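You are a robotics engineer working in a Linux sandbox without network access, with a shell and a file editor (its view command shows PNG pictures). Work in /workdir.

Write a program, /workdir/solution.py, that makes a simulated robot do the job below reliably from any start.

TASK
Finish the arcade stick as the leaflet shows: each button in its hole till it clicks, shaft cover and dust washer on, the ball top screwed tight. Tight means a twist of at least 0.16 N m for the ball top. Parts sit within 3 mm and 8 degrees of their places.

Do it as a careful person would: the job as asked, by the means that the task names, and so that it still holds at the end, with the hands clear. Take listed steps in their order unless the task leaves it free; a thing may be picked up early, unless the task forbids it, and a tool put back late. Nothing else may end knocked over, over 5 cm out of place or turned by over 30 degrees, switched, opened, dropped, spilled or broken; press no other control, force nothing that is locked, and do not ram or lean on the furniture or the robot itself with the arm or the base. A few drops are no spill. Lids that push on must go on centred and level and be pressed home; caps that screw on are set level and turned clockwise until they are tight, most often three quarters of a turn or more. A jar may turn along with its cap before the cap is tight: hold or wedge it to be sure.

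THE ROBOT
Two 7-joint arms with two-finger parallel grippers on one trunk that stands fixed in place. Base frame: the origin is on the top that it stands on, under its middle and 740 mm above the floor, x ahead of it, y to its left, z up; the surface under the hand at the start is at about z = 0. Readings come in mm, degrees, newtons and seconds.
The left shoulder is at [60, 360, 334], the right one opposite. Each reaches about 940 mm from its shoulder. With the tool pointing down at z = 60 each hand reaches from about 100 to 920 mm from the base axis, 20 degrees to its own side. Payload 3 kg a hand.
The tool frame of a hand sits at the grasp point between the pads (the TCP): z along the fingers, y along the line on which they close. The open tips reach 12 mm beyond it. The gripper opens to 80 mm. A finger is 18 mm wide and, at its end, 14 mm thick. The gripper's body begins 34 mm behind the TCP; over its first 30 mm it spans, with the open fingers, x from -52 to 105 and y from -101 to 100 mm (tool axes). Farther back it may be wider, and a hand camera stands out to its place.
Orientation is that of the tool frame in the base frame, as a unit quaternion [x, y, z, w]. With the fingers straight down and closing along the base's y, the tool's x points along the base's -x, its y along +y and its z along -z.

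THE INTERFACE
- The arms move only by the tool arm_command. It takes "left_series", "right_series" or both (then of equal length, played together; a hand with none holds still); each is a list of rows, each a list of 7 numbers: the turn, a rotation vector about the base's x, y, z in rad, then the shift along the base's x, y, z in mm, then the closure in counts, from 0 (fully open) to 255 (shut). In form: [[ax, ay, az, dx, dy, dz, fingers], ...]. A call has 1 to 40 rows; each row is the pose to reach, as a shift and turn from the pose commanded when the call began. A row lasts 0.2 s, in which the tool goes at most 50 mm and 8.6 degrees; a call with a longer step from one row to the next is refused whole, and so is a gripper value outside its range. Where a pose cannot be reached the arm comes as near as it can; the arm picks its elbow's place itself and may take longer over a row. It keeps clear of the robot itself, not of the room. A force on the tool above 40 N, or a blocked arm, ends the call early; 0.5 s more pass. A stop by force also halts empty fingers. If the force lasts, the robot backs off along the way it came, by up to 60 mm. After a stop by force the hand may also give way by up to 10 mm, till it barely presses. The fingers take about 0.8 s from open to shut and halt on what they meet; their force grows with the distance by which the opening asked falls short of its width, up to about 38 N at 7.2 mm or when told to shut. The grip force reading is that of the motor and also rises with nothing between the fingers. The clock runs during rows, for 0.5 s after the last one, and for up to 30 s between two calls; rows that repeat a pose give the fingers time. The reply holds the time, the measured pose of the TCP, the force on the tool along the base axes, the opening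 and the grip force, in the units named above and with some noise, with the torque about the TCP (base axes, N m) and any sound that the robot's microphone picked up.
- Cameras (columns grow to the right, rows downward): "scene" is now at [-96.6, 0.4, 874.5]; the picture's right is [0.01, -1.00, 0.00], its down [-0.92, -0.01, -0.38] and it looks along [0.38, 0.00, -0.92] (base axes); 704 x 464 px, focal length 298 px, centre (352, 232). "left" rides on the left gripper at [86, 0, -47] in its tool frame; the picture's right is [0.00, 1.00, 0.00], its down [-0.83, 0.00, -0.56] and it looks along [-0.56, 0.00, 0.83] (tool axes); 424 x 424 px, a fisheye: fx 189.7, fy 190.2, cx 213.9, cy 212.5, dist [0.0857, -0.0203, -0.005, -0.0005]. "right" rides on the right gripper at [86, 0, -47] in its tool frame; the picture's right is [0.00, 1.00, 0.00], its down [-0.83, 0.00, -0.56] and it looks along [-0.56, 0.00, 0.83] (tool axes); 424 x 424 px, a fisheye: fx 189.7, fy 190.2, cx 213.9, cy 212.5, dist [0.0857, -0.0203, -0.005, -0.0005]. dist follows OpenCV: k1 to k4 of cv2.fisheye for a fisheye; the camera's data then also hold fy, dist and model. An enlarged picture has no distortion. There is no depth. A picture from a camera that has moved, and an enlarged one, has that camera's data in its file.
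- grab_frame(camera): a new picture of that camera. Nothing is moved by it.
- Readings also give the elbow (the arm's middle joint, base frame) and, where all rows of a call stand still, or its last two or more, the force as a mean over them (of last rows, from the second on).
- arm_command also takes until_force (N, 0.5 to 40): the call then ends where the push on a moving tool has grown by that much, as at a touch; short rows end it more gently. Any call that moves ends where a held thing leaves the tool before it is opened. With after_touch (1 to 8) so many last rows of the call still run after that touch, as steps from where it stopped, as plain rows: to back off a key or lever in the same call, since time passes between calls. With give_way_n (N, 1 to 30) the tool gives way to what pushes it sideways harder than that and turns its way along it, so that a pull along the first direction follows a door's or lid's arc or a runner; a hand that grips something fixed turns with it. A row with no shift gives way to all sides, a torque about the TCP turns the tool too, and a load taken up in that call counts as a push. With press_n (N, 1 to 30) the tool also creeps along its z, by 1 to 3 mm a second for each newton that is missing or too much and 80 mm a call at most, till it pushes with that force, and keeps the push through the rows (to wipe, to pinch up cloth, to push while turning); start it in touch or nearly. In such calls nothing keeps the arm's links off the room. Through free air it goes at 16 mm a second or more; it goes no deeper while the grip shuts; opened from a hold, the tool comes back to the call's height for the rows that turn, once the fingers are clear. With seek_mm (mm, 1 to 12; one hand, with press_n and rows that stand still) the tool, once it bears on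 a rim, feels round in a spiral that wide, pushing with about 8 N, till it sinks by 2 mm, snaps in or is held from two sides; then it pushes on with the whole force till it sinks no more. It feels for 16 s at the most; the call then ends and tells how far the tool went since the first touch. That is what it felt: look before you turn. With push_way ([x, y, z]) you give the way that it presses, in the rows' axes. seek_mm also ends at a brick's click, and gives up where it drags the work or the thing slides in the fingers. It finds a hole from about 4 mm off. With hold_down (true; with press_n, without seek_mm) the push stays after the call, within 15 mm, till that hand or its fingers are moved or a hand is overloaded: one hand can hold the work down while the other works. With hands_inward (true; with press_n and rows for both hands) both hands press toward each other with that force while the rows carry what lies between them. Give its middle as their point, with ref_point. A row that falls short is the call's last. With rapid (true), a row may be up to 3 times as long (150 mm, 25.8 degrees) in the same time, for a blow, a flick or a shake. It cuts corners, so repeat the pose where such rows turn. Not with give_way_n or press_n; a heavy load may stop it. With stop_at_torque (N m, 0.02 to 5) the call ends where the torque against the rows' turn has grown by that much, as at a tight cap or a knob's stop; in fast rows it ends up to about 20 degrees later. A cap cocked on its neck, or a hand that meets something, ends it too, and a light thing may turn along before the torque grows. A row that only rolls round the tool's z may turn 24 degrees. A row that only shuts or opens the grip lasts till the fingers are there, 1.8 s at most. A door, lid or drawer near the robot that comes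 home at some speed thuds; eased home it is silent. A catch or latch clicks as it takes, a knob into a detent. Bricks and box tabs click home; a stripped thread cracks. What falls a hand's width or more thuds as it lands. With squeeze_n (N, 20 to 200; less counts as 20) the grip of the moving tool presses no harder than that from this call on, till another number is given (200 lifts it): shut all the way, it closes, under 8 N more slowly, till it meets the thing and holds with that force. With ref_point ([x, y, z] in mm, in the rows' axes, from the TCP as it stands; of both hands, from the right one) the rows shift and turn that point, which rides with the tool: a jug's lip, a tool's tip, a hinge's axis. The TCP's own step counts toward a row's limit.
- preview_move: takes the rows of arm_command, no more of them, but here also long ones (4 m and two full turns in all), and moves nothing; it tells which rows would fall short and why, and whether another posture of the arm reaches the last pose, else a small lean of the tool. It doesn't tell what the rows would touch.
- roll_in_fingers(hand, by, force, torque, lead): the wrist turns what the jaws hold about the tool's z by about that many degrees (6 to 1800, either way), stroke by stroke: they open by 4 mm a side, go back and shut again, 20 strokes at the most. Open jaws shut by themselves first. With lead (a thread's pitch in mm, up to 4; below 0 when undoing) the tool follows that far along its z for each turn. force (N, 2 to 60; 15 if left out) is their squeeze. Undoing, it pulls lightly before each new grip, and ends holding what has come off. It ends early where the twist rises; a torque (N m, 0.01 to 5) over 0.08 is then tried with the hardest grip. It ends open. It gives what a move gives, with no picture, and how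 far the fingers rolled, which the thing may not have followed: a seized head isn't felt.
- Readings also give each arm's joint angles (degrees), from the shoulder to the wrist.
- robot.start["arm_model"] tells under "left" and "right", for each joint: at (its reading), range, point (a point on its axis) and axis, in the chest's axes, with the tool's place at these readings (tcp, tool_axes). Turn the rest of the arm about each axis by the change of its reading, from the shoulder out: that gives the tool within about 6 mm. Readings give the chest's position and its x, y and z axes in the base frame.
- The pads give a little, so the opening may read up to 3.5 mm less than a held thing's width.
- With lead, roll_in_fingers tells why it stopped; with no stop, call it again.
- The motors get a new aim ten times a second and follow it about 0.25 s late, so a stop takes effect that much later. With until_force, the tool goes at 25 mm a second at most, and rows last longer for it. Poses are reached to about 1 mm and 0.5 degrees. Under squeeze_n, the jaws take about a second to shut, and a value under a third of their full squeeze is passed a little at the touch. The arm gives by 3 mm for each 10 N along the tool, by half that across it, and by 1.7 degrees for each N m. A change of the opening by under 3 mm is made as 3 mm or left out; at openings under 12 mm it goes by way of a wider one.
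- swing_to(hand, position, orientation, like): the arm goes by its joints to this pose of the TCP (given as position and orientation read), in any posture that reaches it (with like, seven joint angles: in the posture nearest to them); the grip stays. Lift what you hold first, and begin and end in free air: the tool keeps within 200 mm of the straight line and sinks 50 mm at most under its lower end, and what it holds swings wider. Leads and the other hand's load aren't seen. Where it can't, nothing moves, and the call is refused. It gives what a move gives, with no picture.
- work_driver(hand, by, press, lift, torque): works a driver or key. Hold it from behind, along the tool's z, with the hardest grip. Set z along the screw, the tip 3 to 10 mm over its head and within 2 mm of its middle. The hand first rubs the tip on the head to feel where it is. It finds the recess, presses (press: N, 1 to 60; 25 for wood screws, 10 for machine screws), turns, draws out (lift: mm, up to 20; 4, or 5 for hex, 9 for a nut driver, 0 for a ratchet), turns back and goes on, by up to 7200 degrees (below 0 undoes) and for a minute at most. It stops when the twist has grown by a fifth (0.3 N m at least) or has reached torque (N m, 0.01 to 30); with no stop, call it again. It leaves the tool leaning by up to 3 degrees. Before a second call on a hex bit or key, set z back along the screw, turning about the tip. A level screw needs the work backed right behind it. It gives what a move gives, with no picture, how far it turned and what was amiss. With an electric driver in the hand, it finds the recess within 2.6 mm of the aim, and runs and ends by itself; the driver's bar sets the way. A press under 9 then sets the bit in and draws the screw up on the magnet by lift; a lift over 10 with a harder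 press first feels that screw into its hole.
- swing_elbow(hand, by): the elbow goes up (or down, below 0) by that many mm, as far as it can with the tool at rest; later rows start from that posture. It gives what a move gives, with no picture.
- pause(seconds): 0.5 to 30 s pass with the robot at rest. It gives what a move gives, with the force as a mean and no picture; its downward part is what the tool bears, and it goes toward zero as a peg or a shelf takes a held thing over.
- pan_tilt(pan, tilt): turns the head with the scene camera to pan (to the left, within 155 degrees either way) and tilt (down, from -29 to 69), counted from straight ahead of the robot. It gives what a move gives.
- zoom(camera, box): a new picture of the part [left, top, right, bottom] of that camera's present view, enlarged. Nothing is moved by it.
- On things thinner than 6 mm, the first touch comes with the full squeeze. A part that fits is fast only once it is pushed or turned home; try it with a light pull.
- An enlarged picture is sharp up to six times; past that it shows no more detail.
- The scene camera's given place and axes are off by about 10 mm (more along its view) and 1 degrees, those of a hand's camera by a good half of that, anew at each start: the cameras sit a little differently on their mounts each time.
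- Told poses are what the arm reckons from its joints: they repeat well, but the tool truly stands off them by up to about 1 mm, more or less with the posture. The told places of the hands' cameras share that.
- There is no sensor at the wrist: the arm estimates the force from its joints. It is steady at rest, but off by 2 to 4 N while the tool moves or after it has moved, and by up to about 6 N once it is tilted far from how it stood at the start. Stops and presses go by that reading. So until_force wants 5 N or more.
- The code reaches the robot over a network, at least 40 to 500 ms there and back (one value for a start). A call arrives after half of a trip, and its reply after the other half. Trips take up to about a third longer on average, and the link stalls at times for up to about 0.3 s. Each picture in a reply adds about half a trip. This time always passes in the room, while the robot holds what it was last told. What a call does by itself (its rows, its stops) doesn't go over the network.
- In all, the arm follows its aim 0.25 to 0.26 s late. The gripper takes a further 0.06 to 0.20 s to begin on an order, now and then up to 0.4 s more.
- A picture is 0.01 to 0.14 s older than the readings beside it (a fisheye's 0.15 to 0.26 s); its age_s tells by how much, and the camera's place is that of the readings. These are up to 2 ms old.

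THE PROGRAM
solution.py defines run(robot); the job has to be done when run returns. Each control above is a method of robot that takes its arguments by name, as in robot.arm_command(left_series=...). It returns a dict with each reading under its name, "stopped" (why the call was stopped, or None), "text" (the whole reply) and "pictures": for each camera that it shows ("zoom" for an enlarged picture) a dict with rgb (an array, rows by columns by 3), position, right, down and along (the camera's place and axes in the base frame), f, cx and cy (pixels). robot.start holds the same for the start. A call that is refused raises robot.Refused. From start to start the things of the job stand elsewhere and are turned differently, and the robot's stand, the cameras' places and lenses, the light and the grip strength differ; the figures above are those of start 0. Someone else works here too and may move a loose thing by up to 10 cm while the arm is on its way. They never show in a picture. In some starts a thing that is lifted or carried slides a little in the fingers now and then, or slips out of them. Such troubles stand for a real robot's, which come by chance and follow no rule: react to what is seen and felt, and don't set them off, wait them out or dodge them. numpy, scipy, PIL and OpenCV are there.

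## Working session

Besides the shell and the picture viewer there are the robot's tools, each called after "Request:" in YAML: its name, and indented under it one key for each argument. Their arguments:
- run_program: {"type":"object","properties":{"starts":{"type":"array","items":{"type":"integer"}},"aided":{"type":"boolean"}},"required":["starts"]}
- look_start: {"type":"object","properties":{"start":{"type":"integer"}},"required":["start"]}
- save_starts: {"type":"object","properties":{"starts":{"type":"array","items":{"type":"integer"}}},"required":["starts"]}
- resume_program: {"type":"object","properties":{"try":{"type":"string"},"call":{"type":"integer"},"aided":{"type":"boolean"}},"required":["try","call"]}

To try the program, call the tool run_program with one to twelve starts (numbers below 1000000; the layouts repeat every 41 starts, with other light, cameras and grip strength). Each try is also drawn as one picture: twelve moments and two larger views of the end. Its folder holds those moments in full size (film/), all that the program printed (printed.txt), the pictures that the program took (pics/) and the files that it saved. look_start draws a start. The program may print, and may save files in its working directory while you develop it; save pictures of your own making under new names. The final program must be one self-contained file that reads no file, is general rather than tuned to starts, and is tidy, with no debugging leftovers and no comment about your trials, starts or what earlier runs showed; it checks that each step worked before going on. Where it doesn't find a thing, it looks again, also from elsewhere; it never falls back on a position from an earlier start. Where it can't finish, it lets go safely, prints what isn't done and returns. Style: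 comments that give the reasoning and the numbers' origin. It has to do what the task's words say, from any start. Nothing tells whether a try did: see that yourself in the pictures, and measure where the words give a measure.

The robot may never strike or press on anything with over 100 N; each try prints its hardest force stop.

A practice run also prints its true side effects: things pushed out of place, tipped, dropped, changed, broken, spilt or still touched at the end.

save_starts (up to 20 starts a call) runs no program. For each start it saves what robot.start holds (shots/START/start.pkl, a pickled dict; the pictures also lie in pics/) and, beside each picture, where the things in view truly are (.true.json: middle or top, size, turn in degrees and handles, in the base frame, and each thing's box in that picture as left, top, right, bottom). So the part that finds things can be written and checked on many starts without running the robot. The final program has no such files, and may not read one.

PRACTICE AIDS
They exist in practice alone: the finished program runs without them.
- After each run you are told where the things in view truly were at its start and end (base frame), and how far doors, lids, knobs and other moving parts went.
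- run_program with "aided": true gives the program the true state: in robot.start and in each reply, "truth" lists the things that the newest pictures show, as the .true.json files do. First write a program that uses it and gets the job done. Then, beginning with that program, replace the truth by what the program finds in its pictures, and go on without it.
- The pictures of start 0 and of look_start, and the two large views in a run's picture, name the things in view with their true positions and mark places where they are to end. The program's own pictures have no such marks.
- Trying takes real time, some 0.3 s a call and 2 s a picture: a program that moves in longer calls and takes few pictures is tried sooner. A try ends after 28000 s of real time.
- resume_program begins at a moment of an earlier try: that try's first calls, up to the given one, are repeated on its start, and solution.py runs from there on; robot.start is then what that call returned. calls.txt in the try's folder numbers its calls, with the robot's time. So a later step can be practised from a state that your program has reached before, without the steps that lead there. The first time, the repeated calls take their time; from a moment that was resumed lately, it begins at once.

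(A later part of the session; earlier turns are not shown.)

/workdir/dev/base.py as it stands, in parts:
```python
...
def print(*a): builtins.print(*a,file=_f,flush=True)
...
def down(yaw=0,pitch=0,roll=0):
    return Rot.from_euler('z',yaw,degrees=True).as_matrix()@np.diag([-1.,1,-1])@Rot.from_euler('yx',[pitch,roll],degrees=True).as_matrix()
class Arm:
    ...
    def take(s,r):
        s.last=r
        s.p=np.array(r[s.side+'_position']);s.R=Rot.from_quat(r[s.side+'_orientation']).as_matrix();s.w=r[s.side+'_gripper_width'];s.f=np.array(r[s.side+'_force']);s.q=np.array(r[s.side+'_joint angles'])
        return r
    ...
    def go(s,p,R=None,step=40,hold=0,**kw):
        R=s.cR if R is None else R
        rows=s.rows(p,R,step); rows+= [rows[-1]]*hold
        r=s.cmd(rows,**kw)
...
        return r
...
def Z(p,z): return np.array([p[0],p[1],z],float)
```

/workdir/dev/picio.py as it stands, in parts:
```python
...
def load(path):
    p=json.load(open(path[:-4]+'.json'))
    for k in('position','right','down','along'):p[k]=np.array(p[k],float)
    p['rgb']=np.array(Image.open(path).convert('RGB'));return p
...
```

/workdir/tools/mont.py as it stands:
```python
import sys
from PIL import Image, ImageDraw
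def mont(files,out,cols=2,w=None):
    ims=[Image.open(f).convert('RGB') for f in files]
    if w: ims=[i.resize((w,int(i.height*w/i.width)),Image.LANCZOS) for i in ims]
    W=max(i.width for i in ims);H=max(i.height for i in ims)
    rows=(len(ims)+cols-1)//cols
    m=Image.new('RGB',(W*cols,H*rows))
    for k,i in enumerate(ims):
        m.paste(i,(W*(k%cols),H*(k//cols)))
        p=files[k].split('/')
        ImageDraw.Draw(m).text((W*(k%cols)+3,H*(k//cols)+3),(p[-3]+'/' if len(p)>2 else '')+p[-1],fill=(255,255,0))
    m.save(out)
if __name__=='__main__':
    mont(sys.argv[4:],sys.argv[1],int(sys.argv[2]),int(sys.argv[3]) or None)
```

View /workdir/pics/a.png

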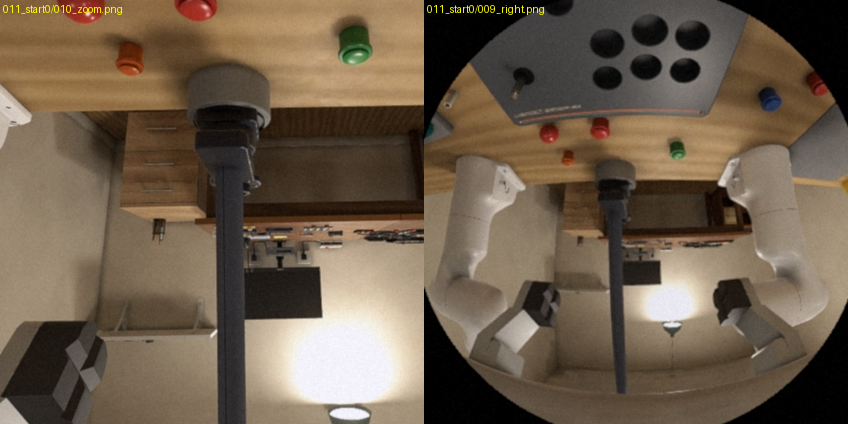

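```bash
cd /workdir; cat dev/base.py > solution.py; cat >> solution.py <<'EOF'
def swing(A,p,R,like=None):
    kw={} if like is None else dict(like=[float(v) for v in like])
    try:
        r=A.take(A.r.swing_to(hand=A.side,position=[float(v) for v in p],orientation=[float(v) for v in Rot.from_matrix(R).as_quat()],**kw));A.cp=np.array(p,float);A.cR=R
        print('swing',A.p,A.q,extra(r),r['time_s'])
    except A.r.Refused as e: print('refused',e)
def run(robot):
    L=Arm(robot,'left');R=Arm(robot,'right')
    L.go(Z(L.p,420));R.go(Z(R.p,420))
    swing(R,[420,-720,420],down(-45),[-45,0,0,100,0,80,0])
    swing(R,[560,-360,420],down(0),[0,0,0,100,0,80,0])
    out={}
    for az in (50,100):
        a=np.radians(az)
        swing(L,[60+500*np.cos(a),360+500*np.sin(a),420],down(az),[-az,0,0,100,0,80,0])
        robot.grab_frame(camera='scene')
        for x,y in ((81,231),(147,263),(107,251),(187,308),(222,350),(50,183),(254,378),(250,290),(61,81),(101,26)):
            c=np.array([60,360]) if y>150 else np.array([20,0])
            away=np.degrees(np.arctan2(y-c[1],x-c[0]))
            for lean in (0,12,24,36):
              for flip in (0,1):
                for dy in (-40,0,40):
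                    yaw=(away+dy+(0 if flip else 180)+100)%360-100
                    pitch=lean if flip else -lean
                    rows=[]
                    def row(p,Rm):
                        rows.append([float(v) for v in Rot.from_matrix(Rm@R.cR.T).as_rotvec()]+[float(v) for v in np.array(p)-R.cp]+[100])
                    Rm=down(yaw,pitch)
                    row([400,-150,300],down(yaw/2));row([330,y/3,200],down(yaw));row(np.array([x,y,28])-Rm[:,2]*110,Rm);row([x,y,28],Rm)
                    out[az,x,y,lean,flip,dy]=robot.preview_move(right_series=rows)['text']
    pickle.dump(out,open('reach.pkl','wb'))
    swing(R,[420,-720,420],down(-45),[-45,0,0,100,0,80,0])
    robot.pan_tilt(pan=60,tilt=35);robot.grab_frame(camera='scene')
    robot.pan_tilt(pan=-60,tilt=35);robot.grab_frame(camera='scene')
    r=robot.pan_tilt(pan=0,tilt=65);print(list(r['pictures']),r['text'][-300:])
EOF
```

```text
(no output)
```

Request:
run_program:
  starts: [0]
  aided: true

```text
start 0: the program ran to its end; ended at 59 s after 494 calls; force stops 0; side effects: none; picture: runs/012_start0/film.png
truly, at the start (base frame, mm): arcade stick case middle [320.0, -15.0, 45.0], turned -90.0 degrees; shaft cover middle [296.0, 224.0, 14.0], turned -127.0 degrees; dust washer middle [387.0, 227.0, 23.0], turned -93.0 degrees; large blue button middle [421.0, -183.0, 14.0], turned 77.0 degrees; large yellow button middle [450.0, -5.0, 14.0], turned -53.0 degrees; large red button middle [310.0, -309.0, 14.0], turned 80.0 degrees; large green button middle [100.0, -134.0, 14.0], turned -18.0 degrees; large red button middle [170.0, 7.0, 14.0], turned 39.0 degrees; large blue button middle [254.0, -249.0, 14.0], turned 54.0 degrees; small orange button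 middle [84.0, 91.0, 14.0], turned 175.0 degrees; ball top middle [170.0, 98.0, 16.0], turned 23.0 degrees; arcade stick leaflet middle [597.0, -45.0, 133.0], turned -87.0 degrees; hard drive middle [408.0, 317.0, 54.0], turned -90.0 degrees; hard drive middle [408.0, 355.0, 54.0], turned -90.0 degrees; hard drive middle [408.0, 393.0, 54.0], turned -90.0 degrees; hard drive middle [408.0, 431.0, 54.0], turned -90.0 degrees
truly, at the end (base frame, mm): arcade stick case middle [320.0, -15.0, 45.0], turned -90.0 degrees; shaft cover middle [296.0, 224.0, 14.0], turned -127.0 degrees; dust washer middle [387.0, 227.0, 23.0], turned -93.0 degrees; large blue button middle [421.0, -183.0, 14.0], turned 77.0 degrees; large yellow button middle [450.0, -5.0, 14.0], turned -53.0 degrees; large red button middle [310.0, -309.0, 14.0], turned 80.0 degrees; large green button middle [100.0, -134.0, 14.0], turned -18.0 degrees; large red button middle [170.0, 7.0, 14.0], turned 39.0 degrees; large blue button middle [254.0, -249.0, 14.0], turned 54.0 degrees; small orange button middle [84.0, 91.0, 14.0], turned 175.0 degrees; ball top middle [170.0, 98.0, 16.0], turned 23.0 degrees
```

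```bash
cd /workdir; d=$(ls -d runs/* | tail -1); cut -c1-300 $d/log.txt | sed 's/right go//; s/left go//; s/-> \[[^]]*\]//; s/  */ /g'; python3 tools/mont.py pics/a.png 2 0 $(ls -v $d/pics/*scene.png | tail -n +2 | head -6); python3 - $d <<'EOF'
import pickle,sys,re,collections
o=pickle.load(open(sys.argv[1]+'/reach.pkl','rb'))
def ch(t):
    if 'every row' in t:return '#'
    c='a' if 'other arm' in t else 'b' if 'body' in t else 'j'
    return c if 'no clear posture' in t else c.upper()
for az in(50,100):
  for x,y in ((81,231),(147,263),(107,251),(187,308),(222,350),(50,183),(254,378),(250,290),(61,81),(101,26)):
    print(az,'%4d %4d'%(x,y),' | '.join(' '.join(''.join(ch(o[az,x,y,l,f,d]) for d in(-40,0,40)) for f in(0,1)) for l in(0,12,24,36)))
EOF
```

```text
 [611. 262.2 420. ] err [-0.6 0.4 -0.2] 0.0 f [0.4 0.4 1.7] w 80.1 t 1.0
 [ 489.2 -230.8 420. ] err [-0.5 -0.1 -0.2] 0.11 f [-1.5 0.1 -2.6] w 80.1 t 2.2
swing [ 420.6 -718.7 419.7] [-47. -9.4 2. 116.3 0.5 73.2 -0.1] 5.3
swing [ 560. -361.1 419.7] [ -5.5 -11. 4.9 117.8 1.1 73.3 -1. ] 8.1
swing [380.7 743.4 420.3] [-54.5 -11.2 4. 118.1 1. 72.8 -0.9] 10.5
swing [-27. 852.1 419.4] [-96.6 -11. -3.2 118. -0.6 73.1 0.3] 31.4
swing [ 419.2 -721.3 419.7] [-48.6 -9.5 3.2 116.4 0.7 72.9 -0.8] 52.4
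[] : [-0.22, -0.29, -0.02]
right_gripper_width: 80.1
right_finger_force: 0.1
right_joint angles: [-48.5, -9.5, 3.1, 116.4, 0.6, 72.8, -0.8]
right_elbow: [83.1, -379.0, 658.9]
chest position: [-0.0, -0.0, 333.8]
chest axes: [[1.0, 0.0, 0.0], [0.0, 1.0, 0.0], [0.0, 0.0, 1.0]]
head pan, tilt: [-0.1, 65.1]
50   81  231 aaa bba | bbb bbb | bbb bbb | b#b bbb
50  147  263 aaa baa | bba baa | bbb bbb | b#b bbb
50  107  251 aaa baa | bba baa | bbb bab | b#b bbb
50  187  308 aab aaa | abb aaa | b#B aba | b#B abb
50  222  350 AAb aaa | AAB aaa | ##B #ba | ##b ##j
50   50  183 ### bbb | B## bb# | b## bB# | BB# Bb#
50  254  378 ABB aaA | ABb AAa | #Bb #Jj | #bb #jj
50  250  290 ##B Ab# | ##B A## | ##B ### | ##B ###
50   61   81 BBB bbB | BBB #b# | BBB #A# | BBB #AA
50  101   26 #BB #b# | #BB #b# | #BB ### | #BB ###
100   81  231 abb bba | bbb bba | bbb bbb | b#b bbb
100  147  263 aaa baa | bbb bab | bbb bbb | b#b bbb
100  107  251 bab bba | bbb baa | bbb bab | b#b bbb
100  187  308 aab aaa | bbb bab | b#B bbb | b#B bbb
100  222  350 aab aaa | ##B baa | ##b #ba | ##b ##j
100   50  183 ### bbb | B## bb# | b## bB# | BB# Bb#
100  254  378 ABB AaA | #Bb #Aa | #Bb #Ja | #bb #jj
100  250  290 ##B Ab# | ##B ### | ##B ### | ##B ###
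100   61   81 BBB bbB | BBB #b# | BBB ### | BBB #AA
100  101   26 #BB #b# | #BB #b# | #BB ### | #BB ###
```

View /workdir/pics/a.png

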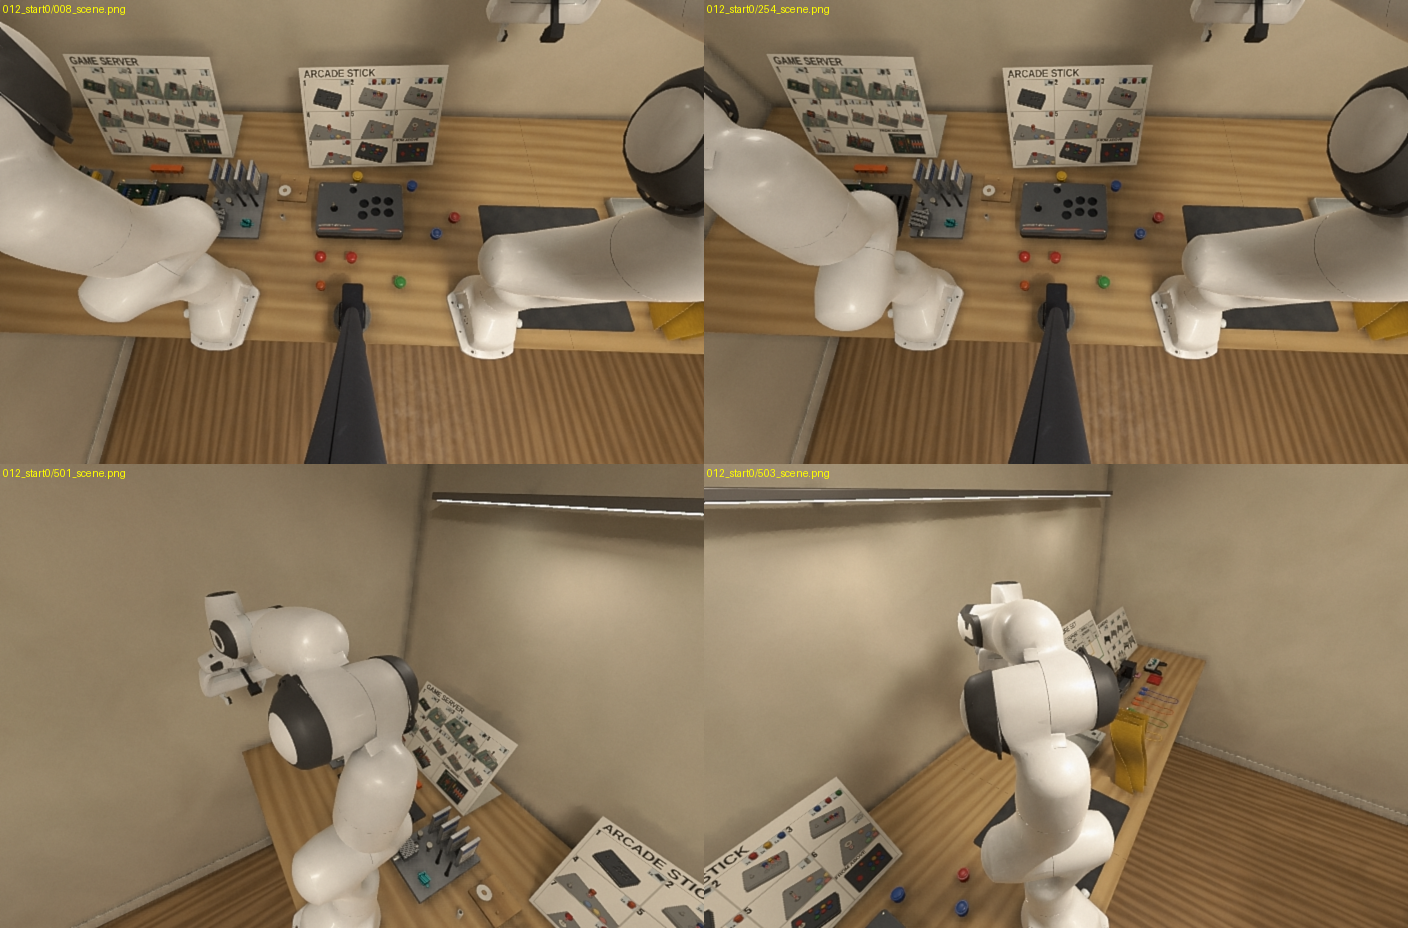

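```bash
cd /workdir; ls; ls dev tools runs shots | head -100; cat dev/base.py; cat dev/picio.py
```

```text
dev
pics
runs
shots
solution.py
start0
tools
dev:
ba1.pkl
ba1.py
base.py
picio.py
prof.py

runs:
001_start0
003_start14
003_start17
003_start18
003_start6
004_start0
005_start0
006_start0
007_start0
008_start11
008_start16
008_start18
008_start4
008_start5
008_start7
009_start0
010_start0
011_start0
012_start0

shots:
0
1
10
11
12
13
14
15
16
17
18
19
2
3
4
5
6
7
8
9

tools:
mont.py
import numpy as np, pickle, time, builtins
_f=open('log.txt','w')
def print(*a): builtins.print(*a,file=_f,flush=True)
def extra(r): return ' | '.join(l for l in r['text'].split('\n') if not l.startswith(('left_','right_','time_s','chest','head','stops so','left joints','right joints')))
from scipy.spatial.transform import Rotation as Rot
np.set_printoptions(precision=2,suppress=True,linewidth=200)
def down(yaw=0,pitch=0,roll=0):
    return Rot.from_euler('z',yaw,degrees=True).as_matrix()@np.diag([-1.,1,-1])@Rot.from_euler('yx',[pitch,roll],degrees=True).as_matrix()
class Arm:
    def __init__(s,robot,side):
        s.r=robot;s.side=side;s.g=0;s.take(robot.start);s.cp=s.p.copy();s.cR=s.R.copy()
        if s.w<78: s.g=255
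    def take(s,r):
        s.last=r
        s.p=np.array(r[s.side+'_position']);s.R=Rot.from_quat(r[s.side+'_orientation']).as_matrix();s.w=r[s.side+'_gripper_width'];s.f=np.array(r[s.side+'_force']);s.q=np.array(r[s.side+'_joint angles'])
        return r
    def rows(s,p,R,step=40,ang=8):
        d=np.array(p,float)-s.cp; rv=Rot.from_matrix(R@s.cR.T).as_rotvec()
        n=int(max(1,np.ceil(np.linalg.norm(d)/step),np.ceil(np.degrees(np.linalg.norm(rv))/ang)))
        return [list(rv*k/n)+list(d*k/n)+[s.g] for k in range(1,n+1)]
    def cmd(s,rows,**kw):
        r=s.take(s.r.arm_command(**{s.side+'_series':[[float(x) for x in r] for r in rows]},**kw))
        s.cp=s.cp+np.array(rows[-1][3:6]);s.cR=Rot.from_rotvec(rows[-1][:3]).as_matrix()@s.cR
        if r['stopped'] or 'out of reach' in r['text'] or 'press_n' in kw or 'give_way_n' in kw: s.cp=s.p.copy();s.cR=s.R.copy()
        return r
    def go(s,p,R=None,step=40,hold=0,**kw):
        R=s.cR if R is None else R
        rows=s.rows(p,R,step); rows+= [rows[-1]]*hold
        r=s.cmd(rows,**kw)
        print(s.side,'go',np.array(p),'->',s.p,'err',s.p-np.array(p),round(np.degrees(Rot.from_matrix(R@s.R.T).magnitude()),2),'f',s.f,'w',s.w,extra(r),'t',r['time_s'])
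        return r
    def grip(s,width,**kw):
        s.g=int(round(255*(1-width/80)))
        r=s.cmd([[0,0,0,0,0,0,s.g]],**kw)
        print(s.side,'grip',width,'->',s.w,r[s.side+'_finger_force'],s.f,extra(r))
        return r
def proj(p,X):
    d=np.array(X,float)-p['position']
    x,y,z=d@p['right'],d@p['down'],d@p['along']
    if p.get('model')=='fisheye':
        r=np.hypot(x,y);t=np.arctan2(r,z);k=p['dist']
        td=t*(1+k[0]*t**2+k[1]*t**4+k[2]*t**6+k[3]*t**8)
        return p['cx']+p['f']*td*x/r,p['cy']+p['fy']*td*y/r
    return p['cx']+p['f']*x/z, p['cy']+p['f']*y/z
def truth(r,name): return [o for o in r['truth'] if name in o['name']]
def cam_of(arm):
    R=arm.R
    return dict(position=arm.p+R@np.array([86,0,-47.]),right=R@np.array([0,1.,0]),down=R@np.array([-.8274,0,-.5616]),along=R@np.array([-.5616,0,.8274]),**{k:arm.r.start['pictures'][arm.side][k] for k in('f','fy','cx','cy','dist','model')})
def zoom_at(robot,name,cam,X,size):
    u,v=proj(cam,X); w=cam['f']*size/2/np.linalg.norm(np.array(X)-cam['position'])
    a=1 if name!='scene' else 704/464
    return robot.zoom(camera=name,box=[float(x) for x in np.clip([u-w*a,v-w,u+w*a,v+w],0,[424]*4 if name!="scene" else [704,464]*2)])['pictures']['zoom']
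def look_pose(X,yaw,pitch,dist,off=0):
    """tool pose whose camera sees X at dist, off degrees above the optical axis"""
    R=down(yaw,pitch)
    a=np.radians(34.17-off); d=R@np.array([-np.sin(a),0,np.cos(a)])
    return np.array(X,float)-d*dist-R@np.array([86,0,-47.]),R
LOG=[]
def shot(arm,X,size,tag=''):
    p=zoom_at(arm.r,arm.side,cam_of(arm),X,size)
    LOG.append(dict(tag=tag,side=arm.side,p=arm.p.copy(),R=arm.R.copy(),q=arm.q.copy(),w=arm.w,pic=p,X=np.array(X,float)))
    pickle.dump(LOG,open('log.pkl','wb'))
    return p

def W(u,v): return np.array([320+v,-15-u,0.])
def Z(p,z): return np.array([p[0],p[1],z],float)
import json,numpy as np,cv2
from PIL import Image
def load(path):
    p=json.load(open(path[:-4]+'.json'))
    for k in('position','right','down','along'):p[k]=np.array(p[k],float)
    p['rgb']=np.array(Image.open(path).convert('RGB'));return p
def project(p,X):
    d=np.asarray(X,float)-p['position']
    x,y,z=d@p['right'],d@p['down'],d@p['along']
    if p.get('model')=='fisheye':
        r=np.hypot(x,y)+1e-9;t=np.arctan2(r,z);k=p['dist']
        td=t*(1+k[0]*t**2+k[1]*t**4+k[2]*t**6+k[3]*t**8)
        return np.stack([p['cx']+p['f']*td*x/r,p['cy']+p['fy']*td*y/r],-1)
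    return np.stack([p['cx']+p['f']*x/z, p['cy']+p['f']*y/z],-1)
def ortho(p,o,ex,ey,xr,yr,s,grid=None):
    xs=np.arange(xr[0],xr[1],1/s);ys=np.arange(yr[1],yr[0],-1/s)
    X=np.array(o,float)+xs[None,:,None]*np.array(ex,float)+ys[:,None,None]*np.array(ey,float)
    uv=project(p,X).astype(np.float32)
    im=cv2.remap(p['rgb'],uv[...,0]-.5,uv[...,1]-.5,cv2.INTER_CUBIC)
    if grid:
        ov=im.copy()
        for x in np.arange(np.ceil(xr[0]/grid)*grid,xr[1],grid):
            u=int(round((x-xr[0])*s));cv2.line(ov,(u,0),(u,im.shape[0]),(0,255,0),1);cv2.putText(im,str(int(x)),(u,10),0,.35,(255,255,0))
        for y in np.arange(np.ceil(yr[0]/grid)*grid,yr[1],grid):
            v=int(round((yr[1]-y)*s));cv2.line(ov,(0,v),(im.shape[1],v),(0,255,0),1);cv2.putText(im,str(int(y)),(0,v),0,.35,(255,255,0))
        im=(im*.75+ov*.25).astype(np.uint8)
    return im
```

```bash
cd /workdir; cat dev/ba1.py; cat tools/mont.py; ls shots/0 shots/0/pics; python3 -c "
import pickle
s=pickle.load(open('shots/0/start.pkl','rb'))
for k,v in s.items():
    if k=='pictures':
        for c,p in v.items(): print(c,{a:(b if a!='rgb' else b.shape) for a,b in p.items()})
    elif k=='text': pass
    else: print(k,v)
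"
```

```text
import sys,pickle;sys.path.insert(0,'dev')
from picio import *
from scipy.spatial.transform import Rotation as Rot
from scipy.optimize import least_squares
from scipy.ndimage import map_coordinates,gaussian_filter1d
np.set_printoptions(precision=2,suppress=True,linewidth=200)
L=[e for e in pickle.load(open('runs/007_start0/log.pkl','rb')) if e['tag'] in('case','holes')]
H=np.array([(-81,-8),(-22,60),(13,12),(51,24),(90,22),(9,-28),(49,-16),(90,-18.)]);RAD=np.array([12,12.5]+[15.5]*6)
def world(uv,z): return np.stack([320+uv[...,1],-15-uv[...,0],z+0*uv[...,0]],-1)
def cam(e,x):
    p=dict(e['pic']);R=e['R'];dR=R@Rot.from_rotvec(x[3:6]/100).as_matrix()@R.T
    p['position']=p['position']+R@x[:3]
    for k in('right','down','along'):p[k]=dR@p[k]
    return p
def hit(p,uv,z):
    d=(uv[:,:1]-p['cx'])/p['f']*p['right']+(uv[:,1:]-p['cy'])/p['f']*p['down']+p['along']
    return p['position']+d*((z-p['position'][2])/d[:,2:])
def rim(p,c,r,win):
    g=np.log(p['rgb'].mean(2)+8)
    a=np.linspace(0,2*np.pi,48,endpoint=False);rs=np.arange(r-win,r+win,.1)
    X=c+np.stack([np.cos(a)[:,None]*rs,np.sin(a)[:,None]*rs,0*a[:,None]*rs],-1)
    uv=project(p,X)
    if uv.min()<2 or uv.max()>422:return None
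    g=p['rgb'].mean(2)
    v=map_coordinates(g,[uv[...,1]-.5,uv[...,0]-.5],order=3)
    d=gaussian_filter1d(v,3,axis=1,order=1)
    k=d.argmax(1)
    return uv[np.arange(48),k]
x={'left':np.zeros(6),'right':np.zeros(6)};z=52.5
for it,win in enumerate((7,3,2,2)):
    obs=[]
    for i,e in enumerate(L):
        p=cam(e,x[e['side']])
        for j in range(8):
            uv=rim(p,world(H[j],z),RAD[j],win)
            if uv is not None: obs.append((i,j,uv))
    def unpack(v): return {'left':v[:6],'right':v[6:12]},v[12:28].reshape(8,2),v[28:36],v[36]
    def res(v,split=False):
        x,H,RAD,z=unpack(v);o=[]
        cams=[cam(e,x[e['side']]) for e in L]
        for i,j,uv in obs:
            X=hit(cams[i],uv,z)-world(H[j],z)
            o.append(np.linalg.norm(X,axis=1)-RAD[j])
        return o if split else np.concatenate(o+[v[:12]*.01])
    s=least_squares(res,np.r_[x['left'],x['right'],H.ravel(),RAD,z],loss='soft_l1',f_scale=.3)
    x,H,RAD,z=unpack(s.x);print(it,np.median(abs(s.fun)),x,z)
print(H,RAD)
# per-view residual translation
for i,e in enumerate(L):
    def r2(t):
        p=cam(e,x[e['side']]);p['position']=p['position']+t
        return np.concatenate([np.linalg.norm(hit(p,uv,z)-world(H[j],z),axis=1)-RAD[j] for k,j,uv in obs if k==i])
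    s=least_squares(r2,np.zeros(3),loss='soft_l1',f_scale=.2)
    print(e['side'],e['tag'],e['p'],s.x,np.median(abs(s.fun)).round(2),len(s.fun)//48)
pickle.dump((x,H,RAD,z),open('dev/ba1.pkl','wb'))
import sys
from PIL import Image, ImageDraw
def mont(files,out,cols=2,w=None):
    ims=[Image.open(f).convert('RGB') for f in files]
    if w: ims=[i.resize((w,int(i.height*w/i.width)),Image.LANCZOS) for i in ims]
    W=max(i.width for i in ims);H=max(i.height for i in ims)
    rows=(len(ims)+cols-1)//cols
    m=Image.new('RGB',(W*cols,H*rows))
    for k,i in enumerate(ims):
        m.paste(i,(W*(k%cols),H*(k//cols)))
        p=files[k].split('/')
        ImageDraw.Draw(m).text((W*(k%cols)+3,H*(k//cols)+3),(p[-3]+'/' if len(p)>2 else '')+p[-1],fill=(255,255,0))
    m.save(out)
if __name__=='__main__':
    mont(sys.argv[4:],sys.argv[1],int(sys.argv[2]),int(sys.argv[3]) or None)
shots/0:
pics
start.pkl

shots/0/pics:
000_left.json
000_left.png
000_left.true.json
000_right.json
000_right.png
000_right.true.json
000_scene.json
000_scene.png
000_scene.true.json
stopped None
time_s 0.0
left_position [611.0, 262.2, 351.3]
left_orientation [0.0, 1.0, 0.0, 0.0]
left_force [0.0, 0.0, 0.0]
left_ft_torque [0.0, 0.0, 0.0]
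left_gripper_width 80.1
left_finger_force 0.0
left_joint angles [4.8, 1.2, 5.3, 114.1, -0.1, 64.7, 10.2]
left_elbow [148.0, 344.9, 648.0]
right_position [489.2, -230.8, 338.2]
right_orientation [0.0, 1.0, 0.0, 0.0]
right_force [0.0, 0.0, 0.0]
right_ft_torque [0.0, 0.0, 0.0]
right_gripper_width 80.1
right_finger_force 0.1
right_joint angles [7.6, -17.5, 8.6, 136.4, 2.9, 60.9, 14.4]
right_elbow [41.0, -349.8, 659.8]
chest position [-0.0, -0.0, 333.8]
chest axes [[1.0, 0.0, 0.0], [0.0, 1.0, 0.0], [0.0, 0.0, 1.0]]
head pan, tilt [0.4, 67.5]
scene {'position': array([-9.660e+01,  4.000e-01,  8.745e+02]), 'right': array([ 0.0069, -1.    ,  0.    ]), 'down': array([-0.9239, -0.0064, -0.3827]), 'along': array([ 0.3827,  0.0027, -0.9239]), 'f': 298.0, 'cx': 352.0, 'cy': 232.0, 'age_s': 0.027, 'rgb': (464, 704, 3)}
right {'position': array([ 403.3, -230.7,  385.7]), 'right': array([ 9.e-04,  1.e+00, -1.e-04]), 'down': array([ 8.273e-01, -6.000e-04,  5.617e-01]), 'along': array([ 5.617e-01, -5.000e-04, -8.273e-01]), 'f': 189.7, 'cx': 213.9, 'cy': 212.5, 'fy': 190.2, 'dist': array([ 0.0857, -0.0203, -0.005 , -0.0005]), 'model': 'fisheye', 'age_s': 0.173, 'rgb': (424, 424, 3)}
left {'position': array([525.8, 262.2, 398.6]), 'right': array([8.e-04, 1.e+00, 8.e-04]), 'down': array([ 0.8274, -0.0011,  0.5616]), 'along': array([ 5.616e-01,  1.000e-04, -8.274e-01]), 'f': 189.7, 'cx': 213.9, 'cy': 212.5, 'fy': 190.2, 'dist': array([ 0.0857, -0.0203, -0.005 , -0.0005]), 'model': 'fisheye', 'age_s': 0.211, 'rgb': (424, 424, 3)}
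arm_model {'left': {'at': [4.79, 1.22, 5.31, 114.13, -0.13, 64.67, 10.15], 'range': [[-164.0, 164.0], [-99.0, 99.0], [-164.0, 164.0], [6.0, 174.0], [-164.0, 164.0], [-33.0, 179.0], [-209.0, 119.0]], 'point': [[60.0, 360.0, 0.0], [60.0, 360.0, 0.0], [66.7, 359.4, 316.0], [147.9, 345.0, 314.2], [524.3, 277.8, 224.4], [524.3, 277.8, 224.4], [610.9, 262.3, 117.4]], 'axis': [[0.0, 0.0, -1.0], [0.0834, 0.9965, 0.0], [-0.0212, 0.0018, -0.9998], [0.1753, 0.9845, -0.002], [-0.8896, 0.1592, 0.4281], [0.1762, 0.9844, 0.0], [0.0003, -0.0001, 1.0]], 'slides': [False, False, False, False, False, False, False], 'tcp': [610.9, 262.3, 17.4], 'tool_axes': [[-1.0, -0.0001, 0.0003], [-0.0001, 1.0, 0.0001], [-0.0003, 0.0001, -1.0]]}, 'right': {'at': [7.55, -17.53, 8.65, 136.45, 2.95, 60.94, 14.37], 'range': [[-164.0, 164.0], [-99.0, 99.0], [-164.0, 164.0], [6.0, 174.0], [-164.0, 164.0], [-33.0, 179.0], [-209.0, 119.0]], 'point': [[60.0, -360.0, 0.0], [60.0, -360.0, 0.0], [-34.3, -372.5, 301.4], [41.1, -350.0, 325.9], [404.0, -252.7, 211.3], [404.0, -252.7, 211.3], [489.2, -230.9, 104.3]], 'axis': [[0.0, 0.0, 1.0], [-0.1314, 0.9913, 0.0], [-0.2986, -0.0396, 0.9536], [-0.272, 0.9612, -0.0453], [0.8467, 0.2167, -0.4859], [-0.2482, 0.9687, -0.0004], [-0.0001, -0.0004, -1.0]], 'slides': [False, False, False, False, False, False, False], 'tcp': [489.2, -230.9, 4.3], 'tool_axes': [[-1.0, 0.0, 0.0001], [0.0, 1.0, -0.0004], [-0.0001, -0.0004, -1.0]]}}
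```

View /workdir/start0/pics/000_scene.png

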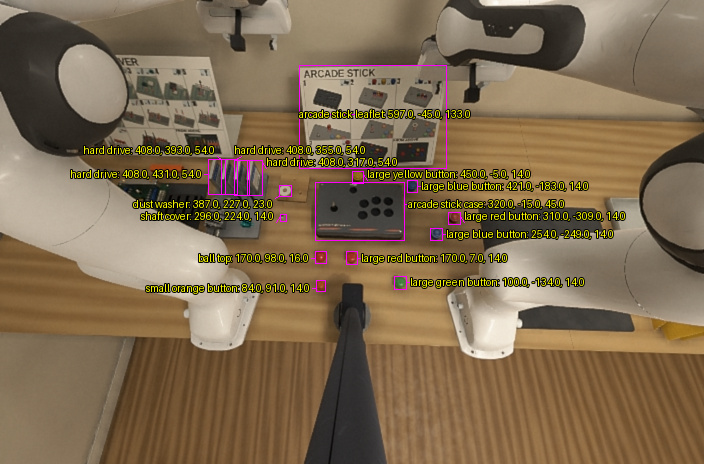

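```bash
cd /workdir; python3 - <<'E'
import json
for s in (0,):
    t=json.load(open(f'shots/{s}/pics/000_scene.true.json'))
    for o in (t if isinstance(t,list) else t['things']): print(o)
E
ls runs/003_start6 runs/003_start6/pics runs/008_start4 runs/008_start4/pics runs/009_start0 runs/009_start0/pics | head -120; python3 -c "import numpy,scipy,cv2;print(numpy.__version__,scipy.__version__,cv2.__version__)"
```

```text
{'name': 'arcade stick case', 'centre': [320.0, -15.0, 45.0], 'size': [264.0, 174.0, 89.0], 'yaw': -90.0, 'tilt': 0, 'foot_top_z': [0.0, 89.0], 'box': [315, 182, 404, 240]}
{'name': 'shaft cover', 'centre': [296.0, 224.0, 14.0], 'size': [13.0, 13.0, 27.0], 'yaw': -127.0, 'tilt': 0, 'foot_top_z': [0.0, 27.0], 'box': [280, 214, 286, 221]}
{'name': 'dust washer', 'centre': [387.0, 227.0, 23.0], 'size': [38.0, 38.0, 2.0], 'yaw': -93.0, 'tilt': 0, 'foot_top_z': [22.0, 24.0], 'box': [279, 185, 291, 196]}
{'name': 'large blue button', 'centre': [421.0, -183.0, 14.0], 'size': [33.0, 33.0, 29.0], 'yaw': 77.0, 'tilt': 0, 'foot_top_z': [0.0, 29.0], 'box': [407, 180, 417, 192]}
{'name': 'large yellow button', 'centre': [450.0, -5.0, 14.0], 'size': [33.0, 33.0, 29.0], 'yaw': -53.0, 'tilt': 0, 'foot_top_z': [0.0, 29.0], 'box': [352, 171, 363, 183]}
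{'name': 'large red button', 'centre': [310.0, -309.0, 14.0], 'size': [33.0, 33.0, 29.0], 'yaw': 80.0, 'tilt': 0, 'foot_top_z': [0.0, 29.0], 'box': [448, 212, 460, 224]}
{'name': 'large green button', 'centre': [100.0, -134.0, 14.0], 'size': [33.0, 33.0, 29.0], 'yaw': -18.0, 'tilt': 0, 'foot_top_z': [0.0, 29.0], 'box': [394, 276, 406, 289]}
{'name': 'large red button', 'centre': [170.0, 7.0, 14.0], 'size': [33.0, 33.0, 29.0], 'yaw': 39.0, 'tilt': 0, 'foot_top_z': [0.0, 29.0], 'box': [346, 251, 357, 264]}
{'name': 'large blue button', 'centre': [254.0, -249.0, 14.0], 'size': [33.0, 33.0, 29.0], 'yaw': 54.0, 'tilt': 0, 'foot_top_z': [0.0, 29.0], 'box': [430, 228, 442, 240]}
{'name': 'small orange button', 'centre': [84.0, 91.0, 14.0], 'size': [27.0, 27.0, 29.0], 'yaw': 175.0, 'tilt': 0, 'foot_top_z': [0.0, 29.0], 'box': [316, 280, 325, 291]}
{'name': 'ball top', 'centre': [170.0, 98.0, 16.0], 'size': [35.0, 35.0, 33.0], 'yaw': 23.0, 'tilt': 0, 'foot_top_z': [0.0, 33.0], 'box': [315, 251, 326, 263]}
{'name': 'arcade stick leaflet', 'centre': [597.0, -45.0, 133.0], 'size': [420.0, 193.0, 265.0], 'yaw': -87.0, 'tilt': 0, 'foot_top_z': [0.0, 265.0], 'box': [299, 65, 446, 168]}
{'name': 'hard drive', 'centre': [408.0, 317.0, 54.0], 'size': [10.0, 70.0, 100.0], 'yaw': -90.0, 'tilt': 0, 'foot_top_z': [4.0, 104.0], 'box': [247, 160, 262, 195]}
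{'name': 'hard drive', 'centre': [408.0, 355.0, 54.0], 'size': [10.0, 70.0, 100.0], 'yaw': -90.0, 'tilt': 0, 'foot_top_z': [4.0, 104.0], 'box': [234, 160, 249, 195]}
{'name': 'hard drive', 'centre': [408.0, 393.0, 54.0], 'size': [10.0, 70.0, 100.0], 'yaw': -90.0, 'tilt': 0, 'foot_top_z': [4.0, 104.0], 'box': [221, 159, 237, 194]}
{'name': 'hard drive', 'centre': [408.0, 431.0, 54.0], 'size': [10.0, 70.0, 100.0], 'yaw': -90.0, 'tilt': 0, 'foot_top_z': [4.0, 104.0], 'box': [208, 159, 225, 194]}
runs/003_start6:
calls.txt
film
film.png
pics
printed.txt
solution.py

runs/003_start6/pics:
000_left.json
000_left.png
000_right.json
000_right.png
000_scene.json
000_scene.png
001_zoom.json
001_zoom.png
002_zoom.json
002_zoom.png
003_zoom.json
003_zoom.png

runs/008_start4:
calls.txt
film
film.png
pics
printed.txt
solution.py

runs/008_start4/pics:
000_left.json
000_left.png
000_right.json
000_right.png
000_scene.json
000_scene.png
001_zoom.json
001_zoom.png

runs/009_start0:
calls.txt
film
film.png
log.pkl
log.txt
pics
printed.txt
solution.py

runs/009_start0/pics:
000_left.json
000_left.png
000_right.json
000_right.png
000_scene.json
000_scene.png
008_zoom.json
008_zoom.png
012_zoom.json
012_zoom.png
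015_zoom.json
015_zoom.png
023_zoom.json
023_zoom.png
026_zoom.json
026_zoom.png
044_zoom.json
044_zoom.png
052_zoom.json
052_zoom.png
055_zoom.json
055_zoom.png
059_zoom.json
059_zoom.png
066_zoom.json
066_zoom.png
070_zoom.json
070_zoom.png
086_zoom.json
086_zoom.png
093_zoom.json
093_zoom.png
096_zoom.json
096_zoom.png
100_zoom.json
100_zoom.png
107_zoom.json
107_zoom.png
110_zoom.json
110_zoom.png
118_zoom.json
118_zoom.png
2.3.5 1.16.1 4.12.0
```

```bash
cd /workdir; ls runs/009_start0/pics/*zoom.png runs/010_start0/pics/*zoom.png | wc -l; python3 tools/mont.py pics/a.png 6 270 runs/009_start0/pics/*zoom.png runs/010_start0/pics/*zoom.png; cat runs/009_start0/solution.py | sed -n '/^def run/,$p'
```

```text
40
def run(robot):
    L=Arm(robot,'left');R=Arm(robot,'right')
    L.go([450,380,350],down(0))
    for b,h,off in (([310,-309],W(86,22),0),([450,-5],W(49,24),1.0),([421,-183],W(12,12),2.0)):
        R.go(Z(b,300) if R.p[2]>250 else Z(b,120),down(0));R.grip(50)
        R.go(Z(b,60),hold=1);R.go(Z(b,30),step=10,hold=2)
        R.grip(0);shot(R,R.p+[0,0,-10],70,'held')
        R.go(Z(b,110));R.go(Z(h,110));shot(R,R.p+[0,0,-25],90,'held')
        h2=h+[off,0,0]
        R.go(Z(h2,86),step=10,hold=2);R.go(Z(h2,86),hold=2);shot(R,R.p+[0,0,-25],70,'over')
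        for z in (82,80,78,76,74):
            R.go(Z(h2,z),step=1,hold=2)
        shot(R,R.p+[0,0,-25],70,'in')
        R.grip(42)
        R.go(Z(h,100));shot(R,Z(h,58),70,'released')
        R.grip(0)
        R.go(Z(h,86),hold=1)
        for z in np.arange(84,62,-2):
            R.go(Z(h,z),step=1,hold=2)
            if R.f[2]>28 or R.last['stopped']:break
        R.go(Z(h,100));shot(R,Z(h,58),70,'pressed')
```

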